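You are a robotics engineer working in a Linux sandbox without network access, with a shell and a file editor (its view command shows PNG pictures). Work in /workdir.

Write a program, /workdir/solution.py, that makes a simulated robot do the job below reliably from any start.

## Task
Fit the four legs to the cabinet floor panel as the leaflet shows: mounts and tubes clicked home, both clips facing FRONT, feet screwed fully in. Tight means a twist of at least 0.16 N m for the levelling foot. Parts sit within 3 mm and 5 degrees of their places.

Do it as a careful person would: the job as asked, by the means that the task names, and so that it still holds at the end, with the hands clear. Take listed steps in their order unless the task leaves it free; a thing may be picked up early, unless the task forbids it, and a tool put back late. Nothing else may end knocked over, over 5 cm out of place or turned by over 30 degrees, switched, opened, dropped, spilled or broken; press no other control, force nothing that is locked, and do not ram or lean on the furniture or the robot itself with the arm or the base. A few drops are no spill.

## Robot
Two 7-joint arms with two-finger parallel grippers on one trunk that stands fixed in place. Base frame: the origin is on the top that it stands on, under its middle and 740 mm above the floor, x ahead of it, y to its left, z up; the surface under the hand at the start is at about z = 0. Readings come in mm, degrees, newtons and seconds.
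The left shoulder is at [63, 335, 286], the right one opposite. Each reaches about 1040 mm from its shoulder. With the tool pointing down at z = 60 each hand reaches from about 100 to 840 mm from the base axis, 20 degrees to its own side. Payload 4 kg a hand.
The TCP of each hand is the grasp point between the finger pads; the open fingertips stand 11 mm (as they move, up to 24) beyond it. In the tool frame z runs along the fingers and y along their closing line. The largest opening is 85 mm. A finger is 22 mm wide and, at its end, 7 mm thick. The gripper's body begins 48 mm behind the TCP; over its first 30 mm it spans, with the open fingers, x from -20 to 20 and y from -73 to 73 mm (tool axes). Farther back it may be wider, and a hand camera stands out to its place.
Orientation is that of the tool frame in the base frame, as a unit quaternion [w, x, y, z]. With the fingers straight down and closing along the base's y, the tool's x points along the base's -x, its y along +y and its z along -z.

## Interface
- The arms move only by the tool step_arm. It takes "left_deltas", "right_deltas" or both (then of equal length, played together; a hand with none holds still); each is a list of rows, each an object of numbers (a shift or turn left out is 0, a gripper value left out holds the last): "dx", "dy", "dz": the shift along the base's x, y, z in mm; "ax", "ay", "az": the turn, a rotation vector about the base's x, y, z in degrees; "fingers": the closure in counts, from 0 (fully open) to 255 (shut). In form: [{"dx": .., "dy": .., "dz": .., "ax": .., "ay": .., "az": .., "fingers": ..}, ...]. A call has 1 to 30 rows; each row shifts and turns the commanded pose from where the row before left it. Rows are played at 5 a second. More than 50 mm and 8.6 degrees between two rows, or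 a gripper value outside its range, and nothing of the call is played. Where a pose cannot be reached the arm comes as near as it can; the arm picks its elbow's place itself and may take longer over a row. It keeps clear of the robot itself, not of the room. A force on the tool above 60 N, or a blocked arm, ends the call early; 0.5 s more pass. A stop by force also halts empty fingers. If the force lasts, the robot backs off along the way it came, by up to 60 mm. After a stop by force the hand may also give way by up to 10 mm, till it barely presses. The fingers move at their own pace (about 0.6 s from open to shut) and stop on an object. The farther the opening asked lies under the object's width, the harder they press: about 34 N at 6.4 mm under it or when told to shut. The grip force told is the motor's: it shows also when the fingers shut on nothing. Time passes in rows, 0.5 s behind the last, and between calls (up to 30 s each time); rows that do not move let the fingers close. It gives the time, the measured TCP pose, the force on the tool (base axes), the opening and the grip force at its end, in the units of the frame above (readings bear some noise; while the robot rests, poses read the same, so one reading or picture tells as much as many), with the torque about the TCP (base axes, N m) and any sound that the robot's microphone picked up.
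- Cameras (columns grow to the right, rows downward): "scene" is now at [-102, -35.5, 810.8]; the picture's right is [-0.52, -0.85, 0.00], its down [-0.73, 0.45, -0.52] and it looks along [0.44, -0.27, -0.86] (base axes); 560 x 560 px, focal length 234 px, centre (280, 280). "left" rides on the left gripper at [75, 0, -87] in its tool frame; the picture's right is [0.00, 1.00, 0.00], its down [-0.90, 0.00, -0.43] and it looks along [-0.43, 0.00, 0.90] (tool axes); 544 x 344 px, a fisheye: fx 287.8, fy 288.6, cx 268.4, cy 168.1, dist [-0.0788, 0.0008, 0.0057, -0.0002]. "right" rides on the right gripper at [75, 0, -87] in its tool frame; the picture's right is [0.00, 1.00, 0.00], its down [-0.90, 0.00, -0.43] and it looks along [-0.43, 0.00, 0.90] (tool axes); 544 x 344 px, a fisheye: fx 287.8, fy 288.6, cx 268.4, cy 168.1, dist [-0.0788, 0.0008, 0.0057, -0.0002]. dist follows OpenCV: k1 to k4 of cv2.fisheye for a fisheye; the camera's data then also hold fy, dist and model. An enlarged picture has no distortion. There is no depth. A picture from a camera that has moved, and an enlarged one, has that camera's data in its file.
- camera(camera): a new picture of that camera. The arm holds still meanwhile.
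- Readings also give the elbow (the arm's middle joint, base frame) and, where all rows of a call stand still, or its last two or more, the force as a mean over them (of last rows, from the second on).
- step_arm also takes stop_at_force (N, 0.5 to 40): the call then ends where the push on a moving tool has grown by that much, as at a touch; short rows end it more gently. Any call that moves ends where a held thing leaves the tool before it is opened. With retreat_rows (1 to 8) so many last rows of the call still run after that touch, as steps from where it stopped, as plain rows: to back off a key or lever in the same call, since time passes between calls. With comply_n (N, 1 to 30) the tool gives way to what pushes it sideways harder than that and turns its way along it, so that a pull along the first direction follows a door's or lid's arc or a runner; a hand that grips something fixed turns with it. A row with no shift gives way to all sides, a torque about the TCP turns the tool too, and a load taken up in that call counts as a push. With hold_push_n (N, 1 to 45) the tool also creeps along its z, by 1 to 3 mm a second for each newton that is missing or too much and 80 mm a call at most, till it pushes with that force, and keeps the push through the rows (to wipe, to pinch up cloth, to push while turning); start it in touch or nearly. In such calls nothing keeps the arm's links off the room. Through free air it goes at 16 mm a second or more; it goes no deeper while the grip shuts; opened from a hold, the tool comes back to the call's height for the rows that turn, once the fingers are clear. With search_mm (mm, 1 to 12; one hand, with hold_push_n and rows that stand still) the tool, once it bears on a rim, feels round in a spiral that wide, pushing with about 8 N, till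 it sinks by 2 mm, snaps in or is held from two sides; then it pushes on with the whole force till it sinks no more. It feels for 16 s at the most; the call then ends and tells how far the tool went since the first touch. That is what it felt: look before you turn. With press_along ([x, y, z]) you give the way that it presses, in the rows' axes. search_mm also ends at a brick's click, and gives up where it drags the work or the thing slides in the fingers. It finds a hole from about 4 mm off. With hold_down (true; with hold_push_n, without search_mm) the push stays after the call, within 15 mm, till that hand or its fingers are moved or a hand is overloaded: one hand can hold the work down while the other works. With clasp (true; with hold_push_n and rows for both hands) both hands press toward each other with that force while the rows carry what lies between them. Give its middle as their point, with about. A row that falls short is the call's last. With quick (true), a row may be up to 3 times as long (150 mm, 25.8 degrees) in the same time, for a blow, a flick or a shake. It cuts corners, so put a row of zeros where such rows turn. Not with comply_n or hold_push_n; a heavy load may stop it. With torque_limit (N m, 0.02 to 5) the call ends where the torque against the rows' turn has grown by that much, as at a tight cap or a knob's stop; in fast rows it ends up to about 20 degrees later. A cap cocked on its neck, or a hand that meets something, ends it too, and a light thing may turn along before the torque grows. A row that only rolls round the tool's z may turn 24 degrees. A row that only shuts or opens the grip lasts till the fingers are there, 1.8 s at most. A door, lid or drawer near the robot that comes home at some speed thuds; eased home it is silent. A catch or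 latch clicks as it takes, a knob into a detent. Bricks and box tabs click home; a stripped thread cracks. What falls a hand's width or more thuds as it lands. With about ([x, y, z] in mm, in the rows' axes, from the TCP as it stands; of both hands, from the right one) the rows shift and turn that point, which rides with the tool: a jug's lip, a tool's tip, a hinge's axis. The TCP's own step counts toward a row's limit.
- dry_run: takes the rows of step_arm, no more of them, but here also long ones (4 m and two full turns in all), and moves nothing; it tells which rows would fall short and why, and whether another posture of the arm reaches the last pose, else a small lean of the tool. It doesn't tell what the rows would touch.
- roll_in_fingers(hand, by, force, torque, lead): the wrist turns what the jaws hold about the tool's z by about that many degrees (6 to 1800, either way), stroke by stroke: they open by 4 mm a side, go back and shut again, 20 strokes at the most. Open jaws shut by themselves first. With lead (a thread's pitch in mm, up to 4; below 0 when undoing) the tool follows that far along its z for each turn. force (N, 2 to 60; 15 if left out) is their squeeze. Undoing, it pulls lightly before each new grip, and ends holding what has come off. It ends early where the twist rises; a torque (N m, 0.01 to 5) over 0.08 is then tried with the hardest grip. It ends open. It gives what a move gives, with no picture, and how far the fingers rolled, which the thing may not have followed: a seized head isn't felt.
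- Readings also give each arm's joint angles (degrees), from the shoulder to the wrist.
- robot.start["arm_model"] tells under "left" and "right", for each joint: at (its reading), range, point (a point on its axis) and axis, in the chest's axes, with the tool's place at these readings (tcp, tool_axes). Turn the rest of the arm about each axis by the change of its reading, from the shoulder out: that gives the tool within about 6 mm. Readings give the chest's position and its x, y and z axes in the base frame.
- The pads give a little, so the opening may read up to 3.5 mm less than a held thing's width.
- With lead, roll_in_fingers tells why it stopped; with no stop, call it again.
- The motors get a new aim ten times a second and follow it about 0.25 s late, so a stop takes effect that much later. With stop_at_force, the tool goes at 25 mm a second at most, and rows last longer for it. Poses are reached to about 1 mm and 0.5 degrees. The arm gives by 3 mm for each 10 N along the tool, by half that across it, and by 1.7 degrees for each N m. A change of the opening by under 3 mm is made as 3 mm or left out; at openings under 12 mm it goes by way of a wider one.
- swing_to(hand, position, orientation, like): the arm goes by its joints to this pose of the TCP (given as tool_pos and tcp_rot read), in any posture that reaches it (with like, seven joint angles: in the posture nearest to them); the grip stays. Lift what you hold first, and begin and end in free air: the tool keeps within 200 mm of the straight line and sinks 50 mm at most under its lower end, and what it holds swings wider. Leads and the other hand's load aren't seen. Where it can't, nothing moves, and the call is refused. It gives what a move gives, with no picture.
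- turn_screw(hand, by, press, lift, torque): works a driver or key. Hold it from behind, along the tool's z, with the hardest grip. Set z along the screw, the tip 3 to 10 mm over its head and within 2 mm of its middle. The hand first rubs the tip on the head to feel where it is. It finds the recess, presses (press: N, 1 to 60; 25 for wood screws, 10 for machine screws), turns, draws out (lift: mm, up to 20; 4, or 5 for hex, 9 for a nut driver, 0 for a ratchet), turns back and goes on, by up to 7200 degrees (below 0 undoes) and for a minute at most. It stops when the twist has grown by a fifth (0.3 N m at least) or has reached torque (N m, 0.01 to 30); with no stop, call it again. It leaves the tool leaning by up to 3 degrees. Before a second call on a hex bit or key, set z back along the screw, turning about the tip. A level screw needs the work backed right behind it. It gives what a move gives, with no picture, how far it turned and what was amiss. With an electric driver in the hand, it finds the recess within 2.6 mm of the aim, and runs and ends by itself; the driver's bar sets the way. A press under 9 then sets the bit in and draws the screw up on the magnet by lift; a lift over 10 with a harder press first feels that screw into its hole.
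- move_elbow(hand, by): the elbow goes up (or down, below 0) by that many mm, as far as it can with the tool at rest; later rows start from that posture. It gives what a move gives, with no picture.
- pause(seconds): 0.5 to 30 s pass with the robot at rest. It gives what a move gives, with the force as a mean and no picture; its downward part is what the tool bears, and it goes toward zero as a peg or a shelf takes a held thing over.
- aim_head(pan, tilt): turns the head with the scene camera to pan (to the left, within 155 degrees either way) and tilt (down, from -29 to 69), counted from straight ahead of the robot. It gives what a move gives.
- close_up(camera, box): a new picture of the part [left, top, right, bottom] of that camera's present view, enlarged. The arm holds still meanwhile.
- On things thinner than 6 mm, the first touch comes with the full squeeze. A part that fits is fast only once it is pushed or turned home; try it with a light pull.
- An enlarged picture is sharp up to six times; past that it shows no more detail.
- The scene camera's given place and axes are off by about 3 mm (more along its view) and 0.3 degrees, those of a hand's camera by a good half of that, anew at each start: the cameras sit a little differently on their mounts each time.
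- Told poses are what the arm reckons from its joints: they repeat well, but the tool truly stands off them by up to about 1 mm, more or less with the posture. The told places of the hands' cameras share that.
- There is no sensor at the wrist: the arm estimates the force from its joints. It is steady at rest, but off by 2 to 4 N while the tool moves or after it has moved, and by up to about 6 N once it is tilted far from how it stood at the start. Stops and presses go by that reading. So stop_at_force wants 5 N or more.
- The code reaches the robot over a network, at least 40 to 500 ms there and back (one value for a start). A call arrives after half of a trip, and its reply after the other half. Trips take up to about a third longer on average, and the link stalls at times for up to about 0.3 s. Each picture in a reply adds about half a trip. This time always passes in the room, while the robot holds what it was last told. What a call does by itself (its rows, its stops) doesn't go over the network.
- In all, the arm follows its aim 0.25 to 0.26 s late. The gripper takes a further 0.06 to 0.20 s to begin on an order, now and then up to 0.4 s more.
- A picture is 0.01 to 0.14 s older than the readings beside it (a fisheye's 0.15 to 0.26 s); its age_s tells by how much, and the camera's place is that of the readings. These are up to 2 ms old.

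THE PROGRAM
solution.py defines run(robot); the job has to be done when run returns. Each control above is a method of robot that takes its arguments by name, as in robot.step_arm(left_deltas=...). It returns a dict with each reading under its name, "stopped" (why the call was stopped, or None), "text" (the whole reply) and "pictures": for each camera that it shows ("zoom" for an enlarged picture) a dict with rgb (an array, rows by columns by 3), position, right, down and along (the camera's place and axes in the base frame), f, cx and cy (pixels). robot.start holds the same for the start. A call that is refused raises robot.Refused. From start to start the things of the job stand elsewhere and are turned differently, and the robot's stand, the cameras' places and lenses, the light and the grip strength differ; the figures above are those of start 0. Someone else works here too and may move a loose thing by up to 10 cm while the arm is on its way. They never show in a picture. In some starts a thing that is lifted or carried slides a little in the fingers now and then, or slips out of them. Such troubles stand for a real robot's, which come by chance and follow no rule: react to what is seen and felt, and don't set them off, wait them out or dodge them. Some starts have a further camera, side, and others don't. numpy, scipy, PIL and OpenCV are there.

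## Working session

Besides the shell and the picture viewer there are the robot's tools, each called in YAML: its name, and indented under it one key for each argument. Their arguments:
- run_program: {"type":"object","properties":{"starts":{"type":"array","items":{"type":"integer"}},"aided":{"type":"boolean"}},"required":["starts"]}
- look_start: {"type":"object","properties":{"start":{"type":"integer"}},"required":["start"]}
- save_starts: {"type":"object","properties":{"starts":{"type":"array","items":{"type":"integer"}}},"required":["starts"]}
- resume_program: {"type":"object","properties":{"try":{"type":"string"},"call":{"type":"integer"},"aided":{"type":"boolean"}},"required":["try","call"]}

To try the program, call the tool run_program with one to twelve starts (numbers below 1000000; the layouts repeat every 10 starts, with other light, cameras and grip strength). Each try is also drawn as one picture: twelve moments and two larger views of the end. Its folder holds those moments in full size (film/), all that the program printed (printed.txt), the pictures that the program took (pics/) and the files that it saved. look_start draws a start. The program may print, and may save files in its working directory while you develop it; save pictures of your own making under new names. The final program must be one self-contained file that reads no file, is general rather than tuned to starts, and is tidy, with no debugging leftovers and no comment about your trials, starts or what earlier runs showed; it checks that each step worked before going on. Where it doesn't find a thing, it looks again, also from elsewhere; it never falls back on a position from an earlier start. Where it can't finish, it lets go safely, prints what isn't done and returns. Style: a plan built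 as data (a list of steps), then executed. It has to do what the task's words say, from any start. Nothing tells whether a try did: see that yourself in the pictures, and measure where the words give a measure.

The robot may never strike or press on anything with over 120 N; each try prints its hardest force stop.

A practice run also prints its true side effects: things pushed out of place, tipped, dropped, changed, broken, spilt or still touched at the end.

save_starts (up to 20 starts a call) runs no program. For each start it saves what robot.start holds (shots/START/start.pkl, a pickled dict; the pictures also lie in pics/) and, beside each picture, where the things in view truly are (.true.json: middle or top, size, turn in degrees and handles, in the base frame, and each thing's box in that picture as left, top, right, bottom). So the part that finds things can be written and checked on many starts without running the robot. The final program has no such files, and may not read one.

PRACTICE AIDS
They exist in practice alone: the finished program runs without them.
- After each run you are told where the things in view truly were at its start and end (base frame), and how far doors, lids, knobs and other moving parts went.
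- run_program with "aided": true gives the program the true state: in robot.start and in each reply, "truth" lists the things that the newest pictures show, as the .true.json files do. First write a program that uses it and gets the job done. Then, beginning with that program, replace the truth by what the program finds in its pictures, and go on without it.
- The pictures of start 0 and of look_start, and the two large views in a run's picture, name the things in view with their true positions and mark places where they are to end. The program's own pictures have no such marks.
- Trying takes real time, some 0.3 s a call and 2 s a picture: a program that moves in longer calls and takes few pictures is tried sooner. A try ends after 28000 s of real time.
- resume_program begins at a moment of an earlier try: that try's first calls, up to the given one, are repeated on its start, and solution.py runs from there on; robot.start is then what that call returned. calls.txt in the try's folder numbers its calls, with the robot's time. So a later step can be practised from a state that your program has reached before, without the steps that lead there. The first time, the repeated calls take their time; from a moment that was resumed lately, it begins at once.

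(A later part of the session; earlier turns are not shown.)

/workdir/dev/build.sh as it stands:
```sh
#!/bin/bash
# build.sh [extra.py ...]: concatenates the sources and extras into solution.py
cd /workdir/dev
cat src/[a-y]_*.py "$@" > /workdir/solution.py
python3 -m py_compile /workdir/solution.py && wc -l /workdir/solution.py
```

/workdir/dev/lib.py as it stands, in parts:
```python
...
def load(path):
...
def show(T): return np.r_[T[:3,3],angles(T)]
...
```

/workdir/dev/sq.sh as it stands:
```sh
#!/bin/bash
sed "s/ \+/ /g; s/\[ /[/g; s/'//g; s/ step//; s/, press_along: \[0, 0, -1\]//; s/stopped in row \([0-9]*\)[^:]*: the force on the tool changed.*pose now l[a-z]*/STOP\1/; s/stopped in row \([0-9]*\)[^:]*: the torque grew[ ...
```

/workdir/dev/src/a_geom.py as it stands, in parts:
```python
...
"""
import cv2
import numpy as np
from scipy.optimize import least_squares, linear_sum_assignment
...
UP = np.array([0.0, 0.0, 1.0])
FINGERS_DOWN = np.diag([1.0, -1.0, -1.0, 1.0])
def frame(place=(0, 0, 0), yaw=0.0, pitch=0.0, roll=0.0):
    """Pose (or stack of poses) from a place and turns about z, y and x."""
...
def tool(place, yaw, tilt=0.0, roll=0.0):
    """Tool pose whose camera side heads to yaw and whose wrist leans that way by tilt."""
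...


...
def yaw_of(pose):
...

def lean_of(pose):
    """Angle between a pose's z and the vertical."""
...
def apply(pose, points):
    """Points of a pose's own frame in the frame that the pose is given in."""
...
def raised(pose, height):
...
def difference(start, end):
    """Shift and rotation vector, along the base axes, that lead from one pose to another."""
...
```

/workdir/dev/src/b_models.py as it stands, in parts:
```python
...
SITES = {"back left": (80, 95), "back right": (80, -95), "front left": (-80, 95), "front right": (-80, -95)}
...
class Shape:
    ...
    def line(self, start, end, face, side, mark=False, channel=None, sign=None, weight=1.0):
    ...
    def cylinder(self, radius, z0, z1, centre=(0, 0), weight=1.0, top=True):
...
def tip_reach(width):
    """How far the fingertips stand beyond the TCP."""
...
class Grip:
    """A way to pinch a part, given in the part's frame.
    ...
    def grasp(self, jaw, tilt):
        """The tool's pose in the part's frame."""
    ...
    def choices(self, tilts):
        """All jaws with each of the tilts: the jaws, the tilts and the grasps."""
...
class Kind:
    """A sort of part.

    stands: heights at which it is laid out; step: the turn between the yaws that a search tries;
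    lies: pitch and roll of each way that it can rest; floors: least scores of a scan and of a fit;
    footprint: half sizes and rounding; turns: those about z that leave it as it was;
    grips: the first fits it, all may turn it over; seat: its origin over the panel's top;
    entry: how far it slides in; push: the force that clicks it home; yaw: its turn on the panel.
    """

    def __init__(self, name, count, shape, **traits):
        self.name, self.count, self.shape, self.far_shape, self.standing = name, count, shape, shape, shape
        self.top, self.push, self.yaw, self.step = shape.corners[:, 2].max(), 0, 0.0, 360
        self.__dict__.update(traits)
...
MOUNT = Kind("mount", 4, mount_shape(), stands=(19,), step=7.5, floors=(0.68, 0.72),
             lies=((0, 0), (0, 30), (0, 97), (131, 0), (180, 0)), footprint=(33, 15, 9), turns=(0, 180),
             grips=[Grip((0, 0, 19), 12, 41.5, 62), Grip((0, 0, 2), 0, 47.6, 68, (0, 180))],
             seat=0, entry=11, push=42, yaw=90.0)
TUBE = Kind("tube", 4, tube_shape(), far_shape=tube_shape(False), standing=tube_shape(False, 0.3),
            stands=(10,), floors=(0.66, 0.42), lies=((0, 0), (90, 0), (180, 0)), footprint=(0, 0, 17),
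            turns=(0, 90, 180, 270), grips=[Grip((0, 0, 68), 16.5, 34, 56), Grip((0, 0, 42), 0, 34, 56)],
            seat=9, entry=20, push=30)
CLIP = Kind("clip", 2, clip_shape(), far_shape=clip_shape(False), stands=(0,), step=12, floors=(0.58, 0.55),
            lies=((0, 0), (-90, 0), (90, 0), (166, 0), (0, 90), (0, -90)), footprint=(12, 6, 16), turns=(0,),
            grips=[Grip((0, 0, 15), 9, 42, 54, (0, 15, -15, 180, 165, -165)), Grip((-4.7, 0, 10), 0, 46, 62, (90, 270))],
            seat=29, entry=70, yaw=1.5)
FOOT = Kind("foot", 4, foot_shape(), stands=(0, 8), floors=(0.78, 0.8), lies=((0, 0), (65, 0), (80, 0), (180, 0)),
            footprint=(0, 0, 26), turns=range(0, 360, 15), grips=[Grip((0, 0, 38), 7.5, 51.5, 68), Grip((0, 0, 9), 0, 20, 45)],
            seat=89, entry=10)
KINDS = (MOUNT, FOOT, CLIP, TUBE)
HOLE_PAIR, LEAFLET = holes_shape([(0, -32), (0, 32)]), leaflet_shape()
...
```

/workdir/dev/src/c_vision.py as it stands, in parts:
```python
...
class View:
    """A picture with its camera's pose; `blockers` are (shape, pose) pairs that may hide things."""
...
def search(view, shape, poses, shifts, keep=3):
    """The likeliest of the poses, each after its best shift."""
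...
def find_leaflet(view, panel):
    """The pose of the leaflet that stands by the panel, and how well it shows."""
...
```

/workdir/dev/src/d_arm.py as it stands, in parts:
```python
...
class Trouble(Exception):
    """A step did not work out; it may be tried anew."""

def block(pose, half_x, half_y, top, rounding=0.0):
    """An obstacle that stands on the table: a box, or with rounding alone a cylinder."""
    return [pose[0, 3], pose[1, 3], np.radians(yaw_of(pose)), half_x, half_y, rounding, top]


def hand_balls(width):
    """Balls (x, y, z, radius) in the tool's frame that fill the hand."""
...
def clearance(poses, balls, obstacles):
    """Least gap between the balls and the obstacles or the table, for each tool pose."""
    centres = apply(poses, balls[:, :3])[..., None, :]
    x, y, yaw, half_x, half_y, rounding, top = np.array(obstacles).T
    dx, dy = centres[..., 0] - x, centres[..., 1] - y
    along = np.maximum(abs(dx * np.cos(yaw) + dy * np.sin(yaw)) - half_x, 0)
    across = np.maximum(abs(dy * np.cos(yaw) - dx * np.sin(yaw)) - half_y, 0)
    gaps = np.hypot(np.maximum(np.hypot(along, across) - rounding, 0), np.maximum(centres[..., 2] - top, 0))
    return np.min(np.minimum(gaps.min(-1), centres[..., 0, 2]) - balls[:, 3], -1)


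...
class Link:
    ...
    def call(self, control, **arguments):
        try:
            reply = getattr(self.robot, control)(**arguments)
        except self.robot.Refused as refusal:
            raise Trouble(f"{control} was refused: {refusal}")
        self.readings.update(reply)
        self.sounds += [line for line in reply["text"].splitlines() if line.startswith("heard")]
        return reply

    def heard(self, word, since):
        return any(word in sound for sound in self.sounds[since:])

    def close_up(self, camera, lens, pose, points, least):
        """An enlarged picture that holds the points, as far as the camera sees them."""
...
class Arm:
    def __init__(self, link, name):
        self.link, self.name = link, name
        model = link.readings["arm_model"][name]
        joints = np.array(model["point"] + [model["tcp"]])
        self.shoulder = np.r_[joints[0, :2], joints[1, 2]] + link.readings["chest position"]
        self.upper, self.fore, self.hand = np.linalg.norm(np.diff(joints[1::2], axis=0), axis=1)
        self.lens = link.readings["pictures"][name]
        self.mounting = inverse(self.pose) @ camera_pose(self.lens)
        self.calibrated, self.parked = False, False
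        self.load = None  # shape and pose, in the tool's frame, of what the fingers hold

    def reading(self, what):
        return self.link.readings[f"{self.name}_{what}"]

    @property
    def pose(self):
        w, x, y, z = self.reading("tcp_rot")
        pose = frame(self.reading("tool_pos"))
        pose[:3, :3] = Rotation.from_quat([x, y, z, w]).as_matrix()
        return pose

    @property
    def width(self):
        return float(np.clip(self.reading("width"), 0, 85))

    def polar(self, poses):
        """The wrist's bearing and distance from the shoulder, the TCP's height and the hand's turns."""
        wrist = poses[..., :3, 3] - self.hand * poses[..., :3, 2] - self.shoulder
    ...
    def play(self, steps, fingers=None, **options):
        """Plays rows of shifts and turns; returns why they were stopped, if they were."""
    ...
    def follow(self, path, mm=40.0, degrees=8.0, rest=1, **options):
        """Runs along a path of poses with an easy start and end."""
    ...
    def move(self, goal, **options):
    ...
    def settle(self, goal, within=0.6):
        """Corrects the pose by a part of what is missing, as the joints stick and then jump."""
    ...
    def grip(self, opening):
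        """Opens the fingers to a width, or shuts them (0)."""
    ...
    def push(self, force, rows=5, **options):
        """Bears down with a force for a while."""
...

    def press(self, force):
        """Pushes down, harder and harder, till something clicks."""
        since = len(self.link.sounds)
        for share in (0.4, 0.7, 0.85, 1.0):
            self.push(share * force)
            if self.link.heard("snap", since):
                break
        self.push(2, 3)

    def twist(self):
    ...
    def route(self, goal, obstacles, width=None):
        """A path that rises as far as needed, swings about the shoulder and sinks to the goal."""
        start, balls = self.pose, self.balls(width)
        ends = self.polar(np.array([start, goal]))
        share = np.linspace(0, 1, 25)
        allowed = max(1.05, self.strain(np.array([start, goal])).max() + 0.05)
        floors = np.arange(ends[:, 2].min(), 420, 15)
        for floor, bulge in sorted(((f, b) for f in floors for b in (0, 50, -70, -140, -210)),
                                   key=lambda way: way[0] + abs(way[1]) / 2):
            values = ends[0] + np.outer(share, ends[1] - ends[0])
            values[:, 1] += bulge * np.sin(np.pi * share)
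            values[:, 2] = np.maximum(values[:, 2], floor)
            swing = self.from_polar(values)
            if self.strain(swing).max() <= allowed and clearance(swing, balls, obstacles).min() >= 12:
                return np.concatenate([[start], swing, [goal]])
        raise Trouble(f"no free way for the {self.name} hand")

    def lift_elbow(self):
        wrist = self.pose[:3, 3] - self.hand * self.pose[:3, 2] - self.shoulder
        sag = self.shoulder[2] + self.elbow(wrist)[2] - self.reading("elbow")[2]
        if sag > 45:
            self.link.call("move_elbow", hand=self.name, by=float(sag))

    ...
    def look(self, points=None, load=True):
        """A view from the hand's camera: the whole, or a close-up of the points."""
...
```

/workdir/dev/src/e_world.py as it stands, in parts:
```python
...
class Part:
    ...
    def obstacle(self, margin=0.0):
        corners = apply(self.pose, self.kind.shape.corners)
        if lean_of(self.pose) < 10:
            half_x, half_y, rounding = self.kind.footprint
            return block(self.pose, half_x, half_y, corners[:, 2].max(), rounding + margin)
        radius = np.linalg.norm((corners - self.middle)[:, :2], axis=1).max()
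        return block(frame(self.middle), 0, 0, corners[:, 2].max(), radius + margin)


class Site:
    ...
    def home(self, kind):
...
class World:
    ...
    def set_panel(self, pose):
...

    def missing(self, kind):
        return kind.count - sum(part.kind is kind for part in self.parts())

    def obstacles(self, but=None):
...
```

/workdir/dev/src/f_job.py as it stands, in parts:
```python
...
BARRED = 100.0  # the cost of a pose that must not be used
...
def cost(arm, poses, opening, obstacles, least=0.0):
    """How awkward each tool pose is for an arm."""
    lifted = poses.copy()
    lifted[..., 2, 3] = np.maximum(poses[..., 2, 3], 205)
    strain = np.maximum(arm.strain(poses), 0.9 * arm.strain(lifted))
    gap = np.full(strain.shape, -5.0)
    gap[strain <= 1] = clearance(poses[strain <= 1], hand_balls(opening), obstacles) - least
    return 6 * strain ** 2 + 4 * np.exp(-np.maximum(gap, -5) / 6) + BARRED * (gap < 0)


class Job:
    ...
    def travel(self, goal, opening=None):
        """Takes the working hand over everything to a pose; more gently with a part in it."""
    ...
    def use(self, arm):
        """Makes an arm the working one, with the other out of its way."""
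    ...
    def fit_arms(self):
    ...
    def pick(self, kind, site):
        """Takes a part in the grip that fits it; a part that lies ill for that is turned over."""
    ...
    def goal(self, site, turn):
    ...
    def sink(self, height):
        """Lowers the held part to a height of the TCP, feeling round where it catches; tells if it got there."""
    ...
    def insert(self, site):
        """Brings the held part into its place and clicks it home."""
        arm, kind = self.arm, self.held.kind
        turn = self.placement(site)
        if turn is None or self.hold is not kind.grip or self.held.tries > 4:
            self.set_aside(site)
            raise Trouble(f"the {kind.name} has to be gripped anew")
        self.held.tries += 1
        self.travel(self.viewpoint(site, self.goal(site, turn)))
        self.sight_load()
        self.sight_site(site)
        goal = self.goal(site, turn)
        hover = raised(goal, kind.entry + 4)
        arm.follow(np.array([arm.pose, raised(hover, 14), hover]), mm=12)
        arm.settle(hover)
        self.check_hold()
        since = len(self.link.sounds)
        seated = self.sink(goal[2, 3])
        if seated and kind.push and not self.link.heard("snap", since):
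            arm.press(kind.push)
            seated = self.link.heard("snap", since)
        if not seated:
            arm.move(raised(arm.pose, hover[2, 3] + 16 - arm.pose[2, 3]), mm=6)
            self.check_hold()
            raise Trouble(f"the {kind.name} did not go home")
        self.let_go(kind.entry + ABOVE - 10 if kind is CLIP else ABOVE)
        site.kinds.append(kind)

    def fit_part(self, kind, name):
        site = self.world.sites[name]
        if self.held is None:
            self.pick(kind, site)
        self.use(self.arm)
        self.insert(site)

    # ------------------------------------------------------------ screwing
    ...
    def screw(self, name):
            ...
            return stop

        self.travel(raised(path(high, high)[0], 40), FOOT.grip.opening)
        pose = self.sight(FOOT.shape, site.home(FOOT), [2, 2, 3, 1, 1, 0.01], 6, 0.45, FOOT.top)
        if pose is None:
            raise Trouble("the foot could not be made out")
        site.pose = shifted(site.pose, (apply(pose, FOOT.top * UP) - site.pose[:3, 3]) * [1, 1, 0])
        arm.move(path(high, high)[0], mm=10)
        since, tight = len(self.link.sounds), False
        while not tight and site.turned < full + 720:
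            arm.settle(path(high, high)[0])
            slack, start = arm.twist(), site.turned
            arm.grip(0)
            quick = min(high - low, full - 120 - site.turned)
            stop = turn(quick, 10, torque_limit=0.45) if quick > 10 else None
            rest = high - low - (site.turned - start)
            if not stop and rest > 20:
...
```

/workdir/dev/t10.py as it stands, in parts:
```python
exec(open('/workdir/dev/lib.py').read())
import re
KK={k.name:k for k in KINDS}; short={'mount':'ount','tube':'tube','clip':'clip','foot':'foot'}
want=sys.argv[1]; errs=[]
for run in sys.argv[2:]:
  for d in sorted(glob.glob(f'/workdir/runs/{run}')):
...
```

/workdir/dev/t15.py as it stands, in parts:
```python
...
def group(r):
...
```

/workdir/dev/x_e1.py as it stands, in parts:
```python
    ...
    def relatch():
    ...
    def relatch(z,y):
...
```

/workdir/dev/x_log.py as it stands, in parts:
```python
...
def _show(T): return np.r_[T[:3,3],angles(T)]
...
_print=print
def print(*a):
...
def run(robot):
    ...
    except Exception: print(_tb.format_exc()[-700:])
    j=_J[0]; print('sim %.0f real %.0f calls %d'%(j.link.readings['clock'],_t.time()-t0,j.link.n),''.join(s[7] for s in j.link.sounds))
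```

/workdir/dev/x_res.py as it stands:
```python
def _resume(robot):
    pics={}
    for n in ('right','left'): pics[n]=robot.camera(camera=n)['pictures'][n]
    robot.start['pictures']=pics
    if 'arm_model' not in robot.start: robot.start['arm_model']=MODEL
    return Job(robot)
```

```bash
cd /workdir/dev; python3 - <<'P'
p='src/d_arm.py'; s=open(p).read()
s=s.replace('''def block(pose, half_x, half_y, top, rounding=0.0):
    """An obstacle that stands on the table: a box, or with rounding alone a cylinder."""
    return [pose[0, 3], pose[1, 3], np.radians(yaw_of(pose)), half_x, half_y, rounding, top]''','''def block(pose, half_x, half_y, top, rounding=0.0, bottom=0.0):
    """An upright obstacle: a box, or with rounding alone a cylinder."""
    return [pose[0, 3], pose[1, 3], np.radians(yaw_of(pose)), half_x, half_y, rounding, top, bottom]''')
s=s.replace("x, y, yaw, half_x, half_y, rounding, top = np.array","x, y, yaw, half_x, half_y, rounding, top, bottom = np.array")
s=s.replace("""    gaps = np.hypot(np.maximum(np.hypot(along, across) - rounding, 0), np.maximum(centres[..., 2] - top, 0))
""","""    gaps = np.hypot(np.maximum(np.hypot(along, across) - rounding, 0), centres[..., 2] - np.clip(centres[..., 2], bottom, top))
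""")
open(p,'w').write(s)
P
cat > x_e5.py <<'P'
def leg_blocks(site):
    f=site.home(FOOT)[2,3]
    b=[block(site.pose,0,0,47.5,21),block(site.pose,0,0,118,17)]
    if CLIP in site.kinds: b+=[block(site.pose,0,0,66,21),block(site.pose@frame((-26,0,0)),2,21,76,0,48)]
    if FOOT in site.kinds: b+=[block(site.pose,0,0,f+45,26,f+32),block(site.pose,0,0,f+45,17)]
    return b
def pokes(job,site,ends=(-1,1)):
    opts=[]
    obs=job.world.obstacles(site)+leg_blocks(site)
    for arm in job.arms:
        for end in ends:
            jaw,tilt,roll=(v.ravel() for v in np.meshgrid(np.arange(0,360,15),np.arange(-45,46,7.5),np.arange(-24,25,8)))
            P=site.pose@tool((0,end*33,6),jaw,tilt,roll)@frame((0,0,-tip_reach(0)))
            low=(apply(P,[(x,y,tip_reach(0)) for x in(-11,11) for y in(-7,7)])[...,2].min(-1)-25)
            P[:,2,3]-=low
            c=cost(arm,P,0,obs,1)+lean_of(P@FINGERS_DOWN)/5
            opts.append((c.min(),arm,P[c.argmin()]))
    return min(opts,key=lambda o:o[0])
def setup(robot,panel,kinds):
    job=_resume(robot); job.world.set_panel(frame(panel))
    for n,k in kinds.items(): job.world.sites[n].kinds=list(k)
    for a in job.arms: a.calibrated=True
    job.world.missing=lambda k:0
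    return job
def snd(job):
    s=''.join(s[7:].replace('snap','S').replace('pop','P') for s in job.link.sounds); job.link.sounds.clear(); return s
def tr(job,site,w='ount'):
    job.arm.look()
    return [int(t['centre'][2]) for t in job.link.readings['truth'] if t['name'].endswith(w) and np.hypot(*(t['centre'][:2]-site.pose[:2,3]))<9]
def poke(job,site,ends=(-1,1)):
    c,arm,P=pokes(job,site,ends); job.use(arm)
    back=P@frame((0,0,-110)); job.travel(back,0); arm.grip(0)
    st=arm.follow(np.array([arm.pose,raised(P,12)@frame((0,0,-20)),raised(P,4)]),mm=6,stop_at_force=8); o=[round(c,1),arm.name,_show(P@FINGERS_DOWN),bool(st)]
    for f in (10,20,28,35,42):
        arm.push(f); s=snd(job); o.append('%d:%.1f%s'%(f,arm.pose[2,3]-P[2,3],s))
        if 'S' in s: break
    arm.push(2,3); o+=[snd(job),tr(job,site)]; arm.follow(np.array([arm.pose,raised(P,4),raised(P,12)@frame((0,0,-20)),back]),mm=12)
    _print(*o,snd(job)); return 'S' in s
P
cat > x_e6.py <<'P'
def run(robot):
    job=setup(robot,(275,-480,19),{'back left':(MOUNT,TUBE,FOOT),'back right':(MOUNT,TUBE),'front left':(MOUNT,TUBE,CLIP),'front right':(MOUNT,TUBE,CLIP)})
    job.world.leaflet=frame((457,-480,0))
    for n in ('back left','front left'):
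        s=job.world.sites[n]
        poke(job,s,(1,)) or poke(job,s,(-1,))
P
grep -n 'leaflet' /workdir/shots/9/pics/*.true.json | head -2 | cut -c1-200; python3 - <<'P'
exec(open('/workdir/dev/lib.py').read())
d=pickle.load(open('/workdir/shots/9/start.pkl','rb'))
v=View(d['pictures']['scene']); print([ (show(p),s) for p,s in [find_leaflet(v,frame((275,-480,19)))]])
P
./build.sh x_log.py x_model.py x_res.py x_e5.py x_e6.py
```

```text
[(array([ 456.14, -464.54,    0.  ,    0.04,    0.  ,   -0.  ]), np.float64(0.6284043358682607))]
1732 /workdir/solution.py
```

resume_program:
  try: "runs/031_start29"
  call: 243
  aided: true

```text
start 29: the program ran to its end; ended at 583 s after 53 calls; force stops 0; side effects: none; picture: runs/032_start29/film.png
truly, at the start (base frame, mm): toe kick clip middle [398.0, -269.0, 14.0], turned -96.0 degrees; toe kick clip middle [464.0, -186.0, 14.0], turned -77.0 degrees; leg mount middle [238.0, -237.0, 28.0], turned -6.0 degrees; leg tube middle [390.0, -702.0, 55.0], turned -90.0 degrees; levelling foot middle [495.0, -775.0, 22.0], turned -43.0 degrees; leg mount middle [246.0, -157.0, 28.0], turned -6.0 degrees; leg tube middle [310.0, -702.0, 55.0], turned -90.0 degrees; levelling foot middle [71.0, -468.0, 22.0], turned -124.0 degrees; leg mount middle [125.0, -225.0, 28.0], turned -6.0 degrees; leg tube middle [230.0, -702.0, 55.0], turned -90.0 degrees; levelling foot middle [-3.0, -640.0, 22.0], turned -100.0 degrees; leg mount middle [133.0, -146.0, 28.0], turned -6.0 degrees; leg tube middle [150.0, -702.0, 55.0], turned -90.0 degrees; levelling foot middle [31.0, -772.0, 22.0], turned 102.0 degrees; cup hinge middle [431.0, 38.0, 42.0], turned -93.0 degrees; drilled block middle [270.0, -742.0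, 15.0], turned -90.0 degrees
truly, at the end (base frame, mm): toe kick clip middle [191.0, -576.0, 62.0], turned -89.0 degrees; toe kick clip middle [190.0, -386.0, 63.0], turned -87.0 degrees; leg mount middle [355.0, -385.0, 29.0], turned -90.0 degrees; leg tube middle [195.0, -576.0, 73.0], turned 0.0 degrees; levelling foot middle [495.0, -775.0, 22.0], turned -43.0 degrees; leg mount middle [355.0, -576.0, 28.0], turned -90.0 degrees; leg tube middle [195.0, -386.0, 74.0], turned 0.0 degrees; levelling foot middle [71.0, -468.0, 22.0], turned -124.0 degrees; leg mount middle [195.0, -386.0, 29.0], turned 90.0 degrees; leg tube middle [355.0, -385.0, 74.0], turned -1.0 degrees; levelling foot middle [355.0, -385.0, 132.0], turned -26.0 degrees; leg mount middle [195.0, -576.0, 28.0], turned -90.0 degrees; leg tube middle [355.0, -576.0, 73.0], turned -91.0 degrees; levelling foot middle [31.0, -772.0, 22.0], turned 102.0 degrees; cabinet floor panel middle [270.0, -481.0, 10.0], turned -90.0 degrees; leaflet middle [548.0, -466.0, 133.0], turned -90.0 degrees
6.6 right [ 358.4 -345.7   52.3   90.    15.     8. ] True 10:10.0 20:9.0 28:8.5 35:8.1 42:8.3  [29] 
6.6 right [ 358.4 -424.3   52.3  -90.    15.    -8. ] True 10:10.1 20:8.9 28:8.8 35:8.7 42:8.6  [29] 
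5.5 left [ 195.  -348.8   50.8  -90.    -7.5    0. ] False 10:-2.1 20:-2.2 28:-2.3 35:-2.3 42:-2.4  [29] 
8.7 right [ 205.9 -424.5   52.5  -15.    30.     8. ] False 10:-1.9 20:-2.1 28:-2.2 35:-2.3 42:-2.4  [30]
```

```bash
cd /workdir/dev; cat >> x_e5.py <<'P'
def sides(job,site,grip):
    opts=[]
    obs=job.world.obstacles(site)+leg_blocks(site)
    jaws,tilts,G=grip.choices(np.arange(-70,71,5))
    for arm in job.arms:
        P=site.pose@G
        c=cost(arm,P,grip.opening,obs,3)+cost(arm,P@frame((0,0,-40)),grip.opening,obs,3)+abs(tilts)/10
        opts.append((c.min(),arm,P[c.argmin()]))
    return min(opts,key=lambda o:o[0])
def side(job,site,grip,forces=(10,20,28,35,42)):
    c,arm,P=sides(job,site,grip); 
    if c>100: _print('no way',c); return False
    job.use(arm)
    back=P@frame((0,0,-110)); job.travel(back,grip.opening)
    st=arm.move(P,mm=6,stop_at_force=8); o=[grip.centre[2],round(c,1),arm.name,_show(P@FINGERS_DOWN),bool(st)]; s=''
    if not st:
        arm.settle(P); arm.grip(0); o.append(arm.width)
        for f in forces:
            arm.push(f); s=snd(job); o.append('%d:%.1f%s'%(f,arm.pose[2,3]-P[2,3],s))
            if 'S' in s or arm.pose[2,3]<P[2,3]-8: break
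        arm.push(2,3); arm.grip(grip.opening)
    o+=[snd(job),tr(job,site)]; arm.move(back,mm=12)
    _print(*o,snd(job)); return 'S' in s
TG=Grip((0,0,68),0,34,56); BG=Grip((0,0,17),0,41.5,60)
P
cat > x_e6.py <<'P'
def run(robot):
    job=setup(robot,(275,-480.5,19),{'back left':(MOUNT,TUBE,FOOT),'back right':(MOUNT,TUBE),'front left':(MOUNT,TUBE,CLIP),'front right':(MOUNT,TUBE,CLIP)})
    job.world.leaflet=frame((456,-465,0))
    for n in ('back left','front left'):
        s=job.world.sites[n]
        side(job,s,TG,(10,20,28,33)) or side(job,s,BG)
P
./build.sh x_log.py x_model.py x_res.py x_e5.py x_e6.py
```

```text
1756 /workdir/solution.py
```

resume_program:
  try: "runs/031_start29"
  call: 243
  aided: true

```text
start 29: the program crashed; ended at 513 s after 17 calls; force stops 0; side effects: none; picture: runs/033_start29/film.png
truly, at the start (base frame, mm): toe kick clip middle [398.0, -269.0, 14.0], turned -96.0 degrees; toe kick clip middle [464.0, -186.0, 14.0], turned -77.0 degrees; leg mount middle [238.0, -237.0, 28.0], turned -6.0 degrees; leg tube middle [390.0, -702.0, 55.0], turned -90.0 degrees; levelling foot middle [495.0, -775.0, 22.0], turned -43.0 degrees; leg mount middle [246.0, -157.0, 28.0], turned -6.0 degrees; leg tube middle [310.0, -702.0, 55.0], turned -90.0 degrees; levelling foot middle [71.0, -468.0, 22.0], turned -124.0 degrees; leg mount middle [125.0, -225.0, 28.0], turned -6.0 degrees; leg tube middle [230.0, -702.0, 55.0], turned -90.0 degrees; levelling foot middle [-3.0, -640.0, 22.0], turned -100.0 degrees; leg mount middle [133.0, -146.0, 28.0], turned -6.0 degrees; leg tube middle [150.0, -702.0, 55.0], turned -90.0 degrees; levelling foot middle [31.0, -772.0, 22.0], turned 102.0 degrees; cup hinge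 middle [431.0, 38.0, 42.0], turned -93.0 degrees; drilled block middle [270.0, -742.0, 15.0], turned -90.0 degrees
truly, at the end (base frame, mm): toe kick clip middle [191.0, -576.0, 62.0], turned -89.0 degrees; toe kick clip middle [191.0, -387.0, 63.0], turned -87.0 degrees; leg mount middle [355.0, -386.0, 28.0], turned -90.0 degrees; leg tube middle [195.0, -576.0, 73.0], turned 0.0 degrees; levelling foot middle [495.0, -775.0, 22.0], turned -43.0 degrees; leg mount middle [355.0, -576.0, 28.0], turned -90.0 degrees; leg tube middle [195.0, -386.0, 74.0], turned 0.0 degrees; levelling foot middle [71.0, -468.0, 22.0], turned -124.0 degrees; leg mount middle [195.0, -386.0, 29.0], turned 90.0 degrees; leg tube middle [355.0, -386.0, 73.0], turned 0.0 degrees; levelling foot middle [355.0, -386.0, 131.0], turned -25.0 degrees; leg mount middle [195.0, -576.0, 28.0], turned -90.0 degrees; leg tube middle [355.0, -576.0, 73.0], turned -91.0 degrees; levelling foot middle [31.0, -772.0, 22.0], turned 102.0 degrees; cabinet floor panel middle [270.0, -481.0, 10.0], turned -90.0 degrees; drilled board middle [186.0, -191.0, 10.0], turned -96.0 degrees
68.0 5.9 right [ 355.  -396.5  100.1  -90.    40.     0. ] False 34.1 10:0.8 20:-0.7S  [28] 
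Traceback (most recent call last):
  File "solution.py", line 1756, in run
    side(job,s,TG,(10,20,28,33)) or side(job,s,BG)
    ~~~~^^^^^^^^^^^^^^^^^^^^^^^^
  File "solution.py", line 1740, in side
    back=P@frame((0,0,-110)); job.travel(back,grip.opening)
                              ~~~~~~~~~~^^^^^^^^^^^^^^^^^^^
  File "solution.py", line 1121, in travel
    raise Trouble(f"the {arm.name} arm was stopped on its way: {stop}")
<run_path>.Trouble: the left arm was stopped on its way: out of reach
```

```bash
cd /workdir/runs; cat 033_start29/log.txt | /workdir/dev/sq.sh 200 | sed 's/ T \[[^]]*\]//' | cut -c1-150; for s in 20 21 22 23 24 25 26 27 28 29; do python3 - $s <<'P'
import sys,re,numpy as np
L=open(f'/workdir/runs/031_start{sys.argv[1]}/log.txt').read().splitlines()
J=np.array([[int(x) for x in m.group(1).split()] for l in L if (m:=re.search(r' J ((?:-?\d+ ){7})',l))])
print(sys.argv[1],J.min(0),J.max(0),'swings',sum('swin' in l for l in L),'elbow',sum(' move ' in l for l in L),'OOR',sum('OOR' in l for l in L),'search',sum('search_mm' in l for l in L))
P
done
```

```text
 480.1 #1 r 1 [354.3 -384.8 221.7 74.1 -0.3 -0.6] F [0.4 1.2 -1.5] w 56.7 J -36 6 -28 118 3 55 81 ount(354,-386,29)-90/0 tube(354,-386,74)0/0 foot(354
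 485.5 #2 r 24 [354.9 -468.1 184.1 -89.5 40.1 0.4] F [-0.3 0.8 -0.1] w 56.7 J -47 32 2 102 -26 79 -26 
 490.6 #3 r 20 {stop_at_f: 8} [354.4 -394.8 100.5 -89.8 39.9 -0.1] F [0.7 -0.5 -0.4] w 56.7 J -42 37 0 116 -32 60 -22 ount(354,-386,29)-90/0 tube(354,
 491.3 #4 r 1 [355.3 -396.3 101. -90.3 39.9 -0.1] F [0.3 1.1 0.2] w 56.7 J -42 37 0 116 -33 60 -22 ount(354,-386,29)-90/0 tube(354,-386,74)0/0 foot(35
 493.0 #5 r 1 [355.3 -396.3 101.1 -90.3 39.9 -0.1] F [0. 1.3 0.1] w 34.1 J -42 37 0 116 -33 60 -22 ount(355,-385,29)-90/0 tube(355,-385,74)0/0 foot(35
 494.5 #6 r 5 {hold_push: 10} [355.4 -396.4 100.9 -90.1 40. -0. ] F [-0.5 1. 10.6] w 34.1 J -42 37 0 116 -33 60 -22 ount(355,-385,29)-90/0 tube(355,-3
 496.1 #7 r 5 {hold_push: 20} [355.3 -396.7 99.4 -90.2 40.2 -0.1] F [-2.2 0.4 17.9] w 34.1 J -42 38 0 115 -33 60 -22 heard: snap ount(355,-386,28)-90/
 497.2 #8 r 3 {hold_push: 2} [355.3 -396.6 99.5 -90.1 40.1 -0.1] F [-0.7 0.5 2.2] w 34.1 J -42 37 0 115 -33 60 -22 ount(355,-386,28)-90/0 tube(355,-38
 498.2 #9 r 1 [355.4 -396.5 98.3 -90.2 40.1 -0.2] F [-1.4 0.7 -0.2] w 56.4 J -42 38 0 115 -33 60 -22 ount(355,-386,28)-90/0 tube(355,-386,73)0/0 foot(
 501.2 #11 r 12 [355.4 -467.5 184.7 -90.1 40.1 0.1] F [-0.4 2.1 -1.9] w 56.4 J -46 32 3 102 -26 79 -27 
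 504.2 #12 r 12 [59.6 -629.8 330.5 -90. -0.4 -0.1] F [1. 1.8 -1.9] w 56.4 J -67 -2 22 104 0 77 0 
 505.1 #13 l 1 [273.2 541.9 329.9 44.7 0.1 0. ] F [0.3 0.2 0.2] w 56.4 J -26 -1 18 103 0 77 0 
 511.7 #14 l 30 [193.3 -350.1 299.4 -74.4 -14.8 0.5] F [-0.6 -0.5 0.8] w 56.4 J 73 47 -20 40 18 79 -12 clip(191,-387,63)-87/0 tube(195,-386,74)0/0 oun
 512.6 #15 l 4 [186.2 -353. 271.8 -74.9 -15. 0.1] F [-0.6 -1.6 -0.3] w 56.4 J 72 47 -20 45 18 74 -12 OOR clip(191,-387,63)-87/0 tube(195,-386,74)0/0 o
20 [-171   -7 -115   42  -32   25 -145] [107  68  61 139  65  92 139] swings 6 elbow 5 OOR 0 search 2
21 [-172   -7 -109   43  -25   23 -141] [ 71  68  54 134  68  90 125] swings 8 elbow 8 OOR 0 search 2
22 [-171   -8 -101   41  -50   26 -142] [ 81  68  69 129  68  90 125] swings 7 elbow 4 OOR 0 search 2
23 [ -88   -3  -56   53  -13   24 -123] [ 69  61  43 131  43  82  95] swings 3 elbow 1 OOR 0 search 0
24 [-170   -7 -106   35  -77   20 -144] [103  73 111 142  64 101 126] swings 8 elbow 4 OOR 48 search 3
25 [-171   -6 -113   61  -61   24 -144] [102  69 110 129  68  96 133] swings 7 elbow 7 OOR 0 search 1
26 [-170   -3 -105   43  -23   22 -142] [ 72  68  53 134  68  92 114] swings 8 elbow 5 OOR 0 search 1
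27 [-170   -6 -115   42  -20   19 -138] [100  68  42 139  65  89 135] swings 8 elbow 4 OOR 0 search 1
28 [-172   -3 -110   45  -24   23 -142] [ 66  68  51 134  68  92 124] swings 11 elbow 8 OOR 0 search 0
29 [-171   -5 -105   52  -40   10 -142] [ 86  69  70 141  67  92 131] swings 7 elbow 3 OOR 0 search 1
```

```bash
cd /workdir/runs; grep -n 'OOR' 031_start24/log.txt | head -2 | cut -c1-20; grep -B6 -A3 -m1 'OOR' 031_start24/log.txt | /workdir/dev/sq.sh 200 | sed 's/ T \[[^]]*\]//; s/ount(.*//; s/foot(.*//;s/tube(.*//' | cut -c1-150; grep  'OOR' 031_start24/log.txt | awk 'NR%8==0' | /workdir/dev/sq.sh 200 | sed 's/ T \[[^]]*\]//; s/ount(.*//; s/foot(.*//;s/tube(.*//'; echo; grep -B5 -A3 -m1 'J -1[67][0-9]' 031_start26/log.txt | /workdir/dev/sq.sh 200 | sed 's/ T \[[^]]*\]//; s/ount(.*//; s/foot(.*//;s/tube(.*//' | cut -c1-150
```

```text
429: 902.8   #402 st
433: 908.4   #406 st
 885.0 #396 l 1 [272.3 542.1 329.8 44.9 -0.2 0.2] F [0. -1.1 -0.6] w 68.5 J -21 -1 22 104 1 77 0 
 891.6 #397 l 29 [195.4 -286.2 199. 47.3 -0. 0.1] F [2.3 0.5 -1.1] w 68.0 J 78 49 1 49 -1 81 -124 clip(191,-285,62)-88/0 
 891.6 sight [196.3 -284.3 109. 0.7 -0. 0. ] d [0.7 1.5 1. 0. -0. -0. ] s 0.94 n 147
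 893.9 #399 l 5 [196.1 -284.2 159.5 47.3 -0. 0.1] F [-0.2 -0.5 -0.3] w 68.0 J 78 50 1 54 -1 75 -124 clip(191,-285,62)-88/0 
 895.6 #400 paus l 0 {seconds: 1.0} [196.1 -284.3 159.8 47.3 -0. 0.1] F [0.1 -0.5 -0.1] w 68.5 J 78 50 1 54 -1 75 -124 clip(191,-285,62)-88/0 
 897.3 #401 l 1 [196.1 -284.4 160. 47.3 -0. 0.1] F [0.6 -0.5 0.2] w 51.5 J 78 50 1 54 -1 75 -124 clip(191,-285,62)-88/0 
 902.8 #402 l 19 {hold_push: 8, torque_li: 0.45} [195.5 -285.2 158.2 -115.9 -0.1 0.1] F [-1.4 0.9 8.7] w 51.5 J 65 54 -31 53 26 77 24 OOR clip(191,-28
 904.6 #403 paus l 0 {seconds: 1.0} [195.6 -285.2 158.2 -115.8 -0.1 0.2] F [-1.5 0.7 8.7] w 51.5 J 65 54 -31 53 26 77 24 clip(191,-285,62)-88/0 
 905.7 #404 l 2 {hold_push: 8} [195.7 -285.1 158.1 -116.4 -0.2 0.1] F [-1.2 0.3 8. ] w 51.5 J 65 54 -31 53 26 77 25 clip(191,-285,62)-88/0 
 907.5 #405 paus l 0 {seconds: 1.0} [195.7 -285.1 158.1 -116.4 -0.2 0.1] F [-1.1 0. 8.1] w 51.5 J 65 54 -31 53 26 77 25 clip(191,-285,62)-88/0 
 929.0 #418 l 2 {hold_push: 8} [195.7 -285. 158.2 -118.8 -0.3 0.2] F [-1.1 0.1 8.6] w 51.5 J 102 64 74 56 -60 91 70 OOR clip(192,-285,62)-88/0 
 970.1 #443 l 2 {hold_push: 8} [195.9 -284.8 155. -118.6 -0.5 0.4] F [-1.6 -1.2 7.3] w 51.2 J 99 59 61 57 -50 85 66 OOR clip(192,-285,62)-88/0 
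1013.6 #467 l 2 {hold_push: 8} [196.1 -285.3 153.3 -117.3 -0.1 0.4] F [-2.3 -1.2 7.4] w 51.5 J 103 69 85 57 -70 97 71 OOR clip(192,-285,62)-89/0 
1054.3 #491 l 2 {hold_push: 8} [196.4 -285.2 150.9 -117.2 -0.6 0.1] F [-1.8 -0.9 8.2] w 52.0 J 103 71 90 57 -75 100 72 OOR clip(192,-285,62)-89/0 
1094.5 #515 l 2 {hold_push: 8} [196.2 -285.5 150.3 -117.6 -0.5 0.1] F [-1.4 1.6 7.6] w 52.0 J 102 65 76 57 -63 92 70 OOR clip(192,-285,62)-89/0 
1134.9 #539 l 2 {hold_push: 8} [196.4 -284.8 149.2 -118.8 -0.6 0.3] F [0.8 -1.5 8.3] w 51.5 J 102 64 73 58 -60 90 70 OOR clip(192,-285,62)-89/0 

 651.1 #292 paus r 0 {seconds: 1.0} [456. -84. 147.7 74.2 -0.1 0.1] F [-0.2 1.9 1.7] w 68.0 J -6 53 -72 94 52 73 -2 
 652.2 #293 r 1 [456. -84. 147.7 74.2 -0.1 0.1] F [-0.1 1.8 1.8] w 68.0 J -6 53 -72 94 52 73 -2 
 654.0 #294 r 5 [456.2 -84.1 184.9 73.7 -0.1 0.1] F [-0.7 1.2 0.3] w 68.0 J -7 49 -74 91 49 76 0 
 654.0 ===== set the back right foot in call 294
 654.0 choose right [416.1 -471.8 8. -0. -0. -0. ] grasp [-30. -0. 0.] cost 0.5 
 663.1 #295 r 24 [59.3 -629.3 329.4 -90.3 0.1 0.2] F [-0.5 -0.2 0.5] w 68.0 J -170 10 -90 101 10 78 -12 
 668.2 #296 swin r 0 {hand: right} [58.9 -629.7 329.5 -90.1 0.4 0.1] F [0.3 1.9 -0.4] w 68.0 J -118 0 -27 102 0 78 0 
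 671.9 #297 r 14 [416.2 -471. 119.6 -30. -0.4 -0. ] F [-0.7 1.5 0.9] w 68.0 J -51 31 -42 113 29 45 -37 
 671.9 sight [418.1 -473.4 7.5 -0. -0. -0. ] d [2.1 -1.6 -0.5 -0. -0. 0. ] s 0.82 n 147
```

```bash
cd /workdir/dev; cat /workdir/runs/0*/log.txt | grep -o 'heard: [a-z, ]*' | sed 's/ *\(ount\|foot\|tube\|clip\).*//; s/ *$//' | sort | uniq -c; python3 - <<'P'
p='src/d_arm.py'; s=open(p).read()
s=s.replace('''        self.lens = link''','''        self.neighbour = block(frame(self.shoulder * [1, -1, 1]), 0, 0, 800, 85)  # the other, parked arm
        self.lens = link''')
s=s.replace("clearance(swing, balls, obstacles).min() >= 12","clearance(swing, balls, obstacles).min() >= 12 and (\n                    clearance(swing, balls, [self.neighbour]).min() >= 0)")
s=s.replace("if sag > 45:","if sag > 15 and self.wound > 30:")
s=s.replace('''        self.sounds += [line for line in reply["text"].splitlines() if line.startswith("heard")]
''','''        for line in reply["text"].splitlines():
            self.sounds += re.findall("snap|pop", line) if line.startswith("heard") else []
''')
s=s.replace('''    def heard(self, word, since):
        return any(word in sound for sound in self.sounds[since:])

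''','''    @property
    def latches(self):
        """How many more latches have been heard to snap shut than to pop open."""
        return self.sounds.count("snap") - self.sounds.count("pop")

''')
s=s.replace('''    def press(self, force):
        """Pushes down, harder and harder, till something clicks."""
        since = len(self.link.sounds)
        for share in (0.4, 0.7, 0.85, 1.0):
            self.push(share * force)
            if self.link.heard("snap", since):
                break
        self.push(2, 3)
''','''    def press(self, force, latches):
        """Pushes down, harder and harder, till so many latches are shut."""
        for share in (0.4, 0.7, 0.85, 1.0):
            if self.link.latches < latches:
                self.push(share * force)
        self.push(2, 3)
''')
open(p,'w').write(s)
p='src/a_geom.py'; s=open(p).read()
s=s.replace('import cv2\n','import re\n\nimport cv2\n')
open(p,'w').write(s)
p='src/b_models.py'; s=open(p).read()
s=s.replace("footprint=(33, 15, 9)","footprint=(33, 15, 9, -11)").replace("footprint=(0, 0, 17)","footprint=(0, 0, 17, 0)").replace("footprint=(12, 6, 16)","footprint=(12, 6, 16, 0)").replace("footprint=(0, 0, 26)","footprint=(0, 0, 26, 30)").replace("footprint: half sizes and rounding;","footprint: half sizes, rounding and underside;")
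s=s.replace("KINDS = (","SIDE_GRIP = Grip((0, 0, 59), 0, 34, 56)  # on a tube, between clip and foot\nKINDS = (")
open(p,'w').write(s)
p='src/e_world.py'; s=open(p).read()
s=s.replace("""            half_x, half_y, rounding = self.kind.footprint
            return block(self.pose, half_x, half_y, corners[:, 2].max(), rounding + margin)""","""            half_x, half_y, rounding, bottom = self.kind.footprint
            return block(self.pose, half_x, half_y, corners[:, 2].max(), rounding + margin, self.pose[2, 3] + bottom)""")
s=s.replace("""    def missing(self, kind):""","""    @property
    def latches(self):
        \"\"\"How many of the seated parts should be latched.\"\"\"
        return sum(kind.push > 0 for site in self.sites.values() for kind in site.kinds)

    def missing(self, kind):""")
open(p,'w').write(s)
p='src/f_job.py'; s=open(p).read()
s=s.replace("hand_balls(opening), obstacles) - least","hand_balls(opening), obstacles + [arm.neighbour]) - least")
s=s.replace('''        since = len(self.link.sounds)
        seated = self.sink(goal[2, 3])
        if seated and kind.push and not self.link.heard("snap", since):
            arm.press(kind.push)
            seated = self.link.heard("snap", since)
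''','''        seated = self.sink(goal[2, 3])
        if seated and kind.push:
            arm.press(kind.push, self.world.latches + 1)
            seated = self.link.latches > self.world.latches
''')
s=s.replace('''    def fit_part(self, kind, name):
        site = self.world.sites[name]
        if self.held is None:
            self.pick(kind, site)
        self.use(self.arm)
        self.insert(site)
''','''    def relatch(self, site):
        """Clicks a leg home again if it has been heard to unlatch, by a grip on its tube from the side."""
        if self.link.latches >= self.world.latches:
            return
        _, tilts, grasps = SIDE_GRIP.choices(np.arange(-70, 71, 5))
        ways = (site.home(TUBE) @ grasps)[:, None] @ frame(np.outer([-110, -70, -35, 0], UP))
        options = []
        for arm in self.fit_arms():
            costs = cost(arm, ways, SIDE_GRIP.opening, self.world.obstacles(), 3).max(1) + abs(tilts) / 10
            options.append((costs.min() + 2 * (arm is not self.arm), arm, ways[costs.argmin()]))
        awkward, arm, way = min(options, key=lambda option: option[0])
        if awkward >= BARRED:
            raise Trouble("the unlatched leg cannot be reached")
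        self.use(arm)
        self.travel(way[0], SIDE_GRIP.opening)
        if not arm.move(way[-1], mm=6, stop_at_force=8):
            arm.settle(way[-1])
            arm.grip(0)
            arm.press(TUBE.push, self.world.latches)
            arm.grip(SIDE_GRIP.opening)
        arm.move(way[0], mm=12)
        if self.link.latches < self.world.latches:
            raise Trouble("the leg is not latched")

    def fit_part(self, kind, name):
        site = self.world.sites[name]
        if kind not in site.kinds:
            if self.held is None:
                self.pick(kind, site)
            self.use(self.arm)
            self.insert(site)
        self.relatch(site)
''')
s=s.replace("since, tight = len(self.link.sounds), False","tight = False")
open(p,'w').write(s)
p='x_log.py'; s=open(p).read()
s=s.replace("''.join(s[7] for s in j.link.sounds)","''.join(s[0] for s in j.link.sounds)")
open(p,'w').write(s)
P
grep '=====' /workdir/runs/031_start26/log.txt | sed -n '14,17p'
cat > x_e5.py <<'P'
def setup(robot,panel,kinds,leaflet):
    job=_resume(robot); job.world.set_panel(frame(panel)); job.world.leaflet=frame(leaflet)
    for n,k in zip(SITES,kinds): job.world.sites[n].kinds=[dict(m=MOUNT,t=TUBE,c=CLIP,f=FOOT)[x] for x in k]
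    for a in job.arms: a.calibrated=True
    job.world.missing=lambda k:0
    job.link.sounds=['snap']*job.world.latches
    return job
def mend(job,site):
    for _ in range(3):
        try: job.relatch(site); return True
        except Trouble as e: _print(e)
    return False
P
cat > x_e6.py <<'P'
def run(robot):
    job=setup(robot,(376,-179,19),('mtf','mt','mtc','mtc'),(558,-187,0)); a=job.arm; L=job.link
    s=job.world.sites['back left']; job.hold=FOOT.grip
    def at(y): return s.home(FOOT)@FOOT.grip.grasp(y,0)
    F=lambda:np.r_[L.call('pause',seconds=0.5)['right_ft_force'],a.reading('torque')]
    for pre in (0,12,24):
      for name,step in (('x',(0.5,0,0,0,0,0)),('-x',(-0.5,0,0,0,0,0)),('y',(0,0.5,0,0,0,0)),('rx',(0,0,0,0.3,0,0))):
        job.travel(raised(at(0),40),68); a.move(at(0),mm=10); a.settle(at(0)); f0=F(); a.grip(0); p0=a.pose
        if pre: a.push(pre)
        n=len(L.sounds); hist=[F()-f0]
        for k in range(9):
            if 'pop' in L.sounds[n:]: break
            a.play([step]); hist.append(F()-f0)
        d=difference(p0,a.pose)
        a.play([-np.array(step)*(len(hist)-1)]); a.push(2,3); a.grip(68); a.move(raised(at(0),40),mm=20)
        z=''.join(x[0] for x in L.sounds[n:]); 
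        _print(pre,name,len(hist)-1,z,'d',d[[0,1,3]],'first',hist[0][:3],'last',hist[max(-2,-len(hist))][:3],np.round(hist[max(-2,-len(hist))][3:5]*10))
        if not mend(job,s): return
P
./build.sh x_log.py x_model.py x_res.py x_e5.py x_e6.py
```

```text
     34 heard: pop
    234 heard: snap
      2 heard: thud
 490.3 ===== set the back left foot in call 231
 535.0 ===== screw the back left foot tight call 248
 654.0 ===== set the back right foot in call 294
 697.6 ===== screw the back right foot tight call 312
1754 /workdir/solution.py
```

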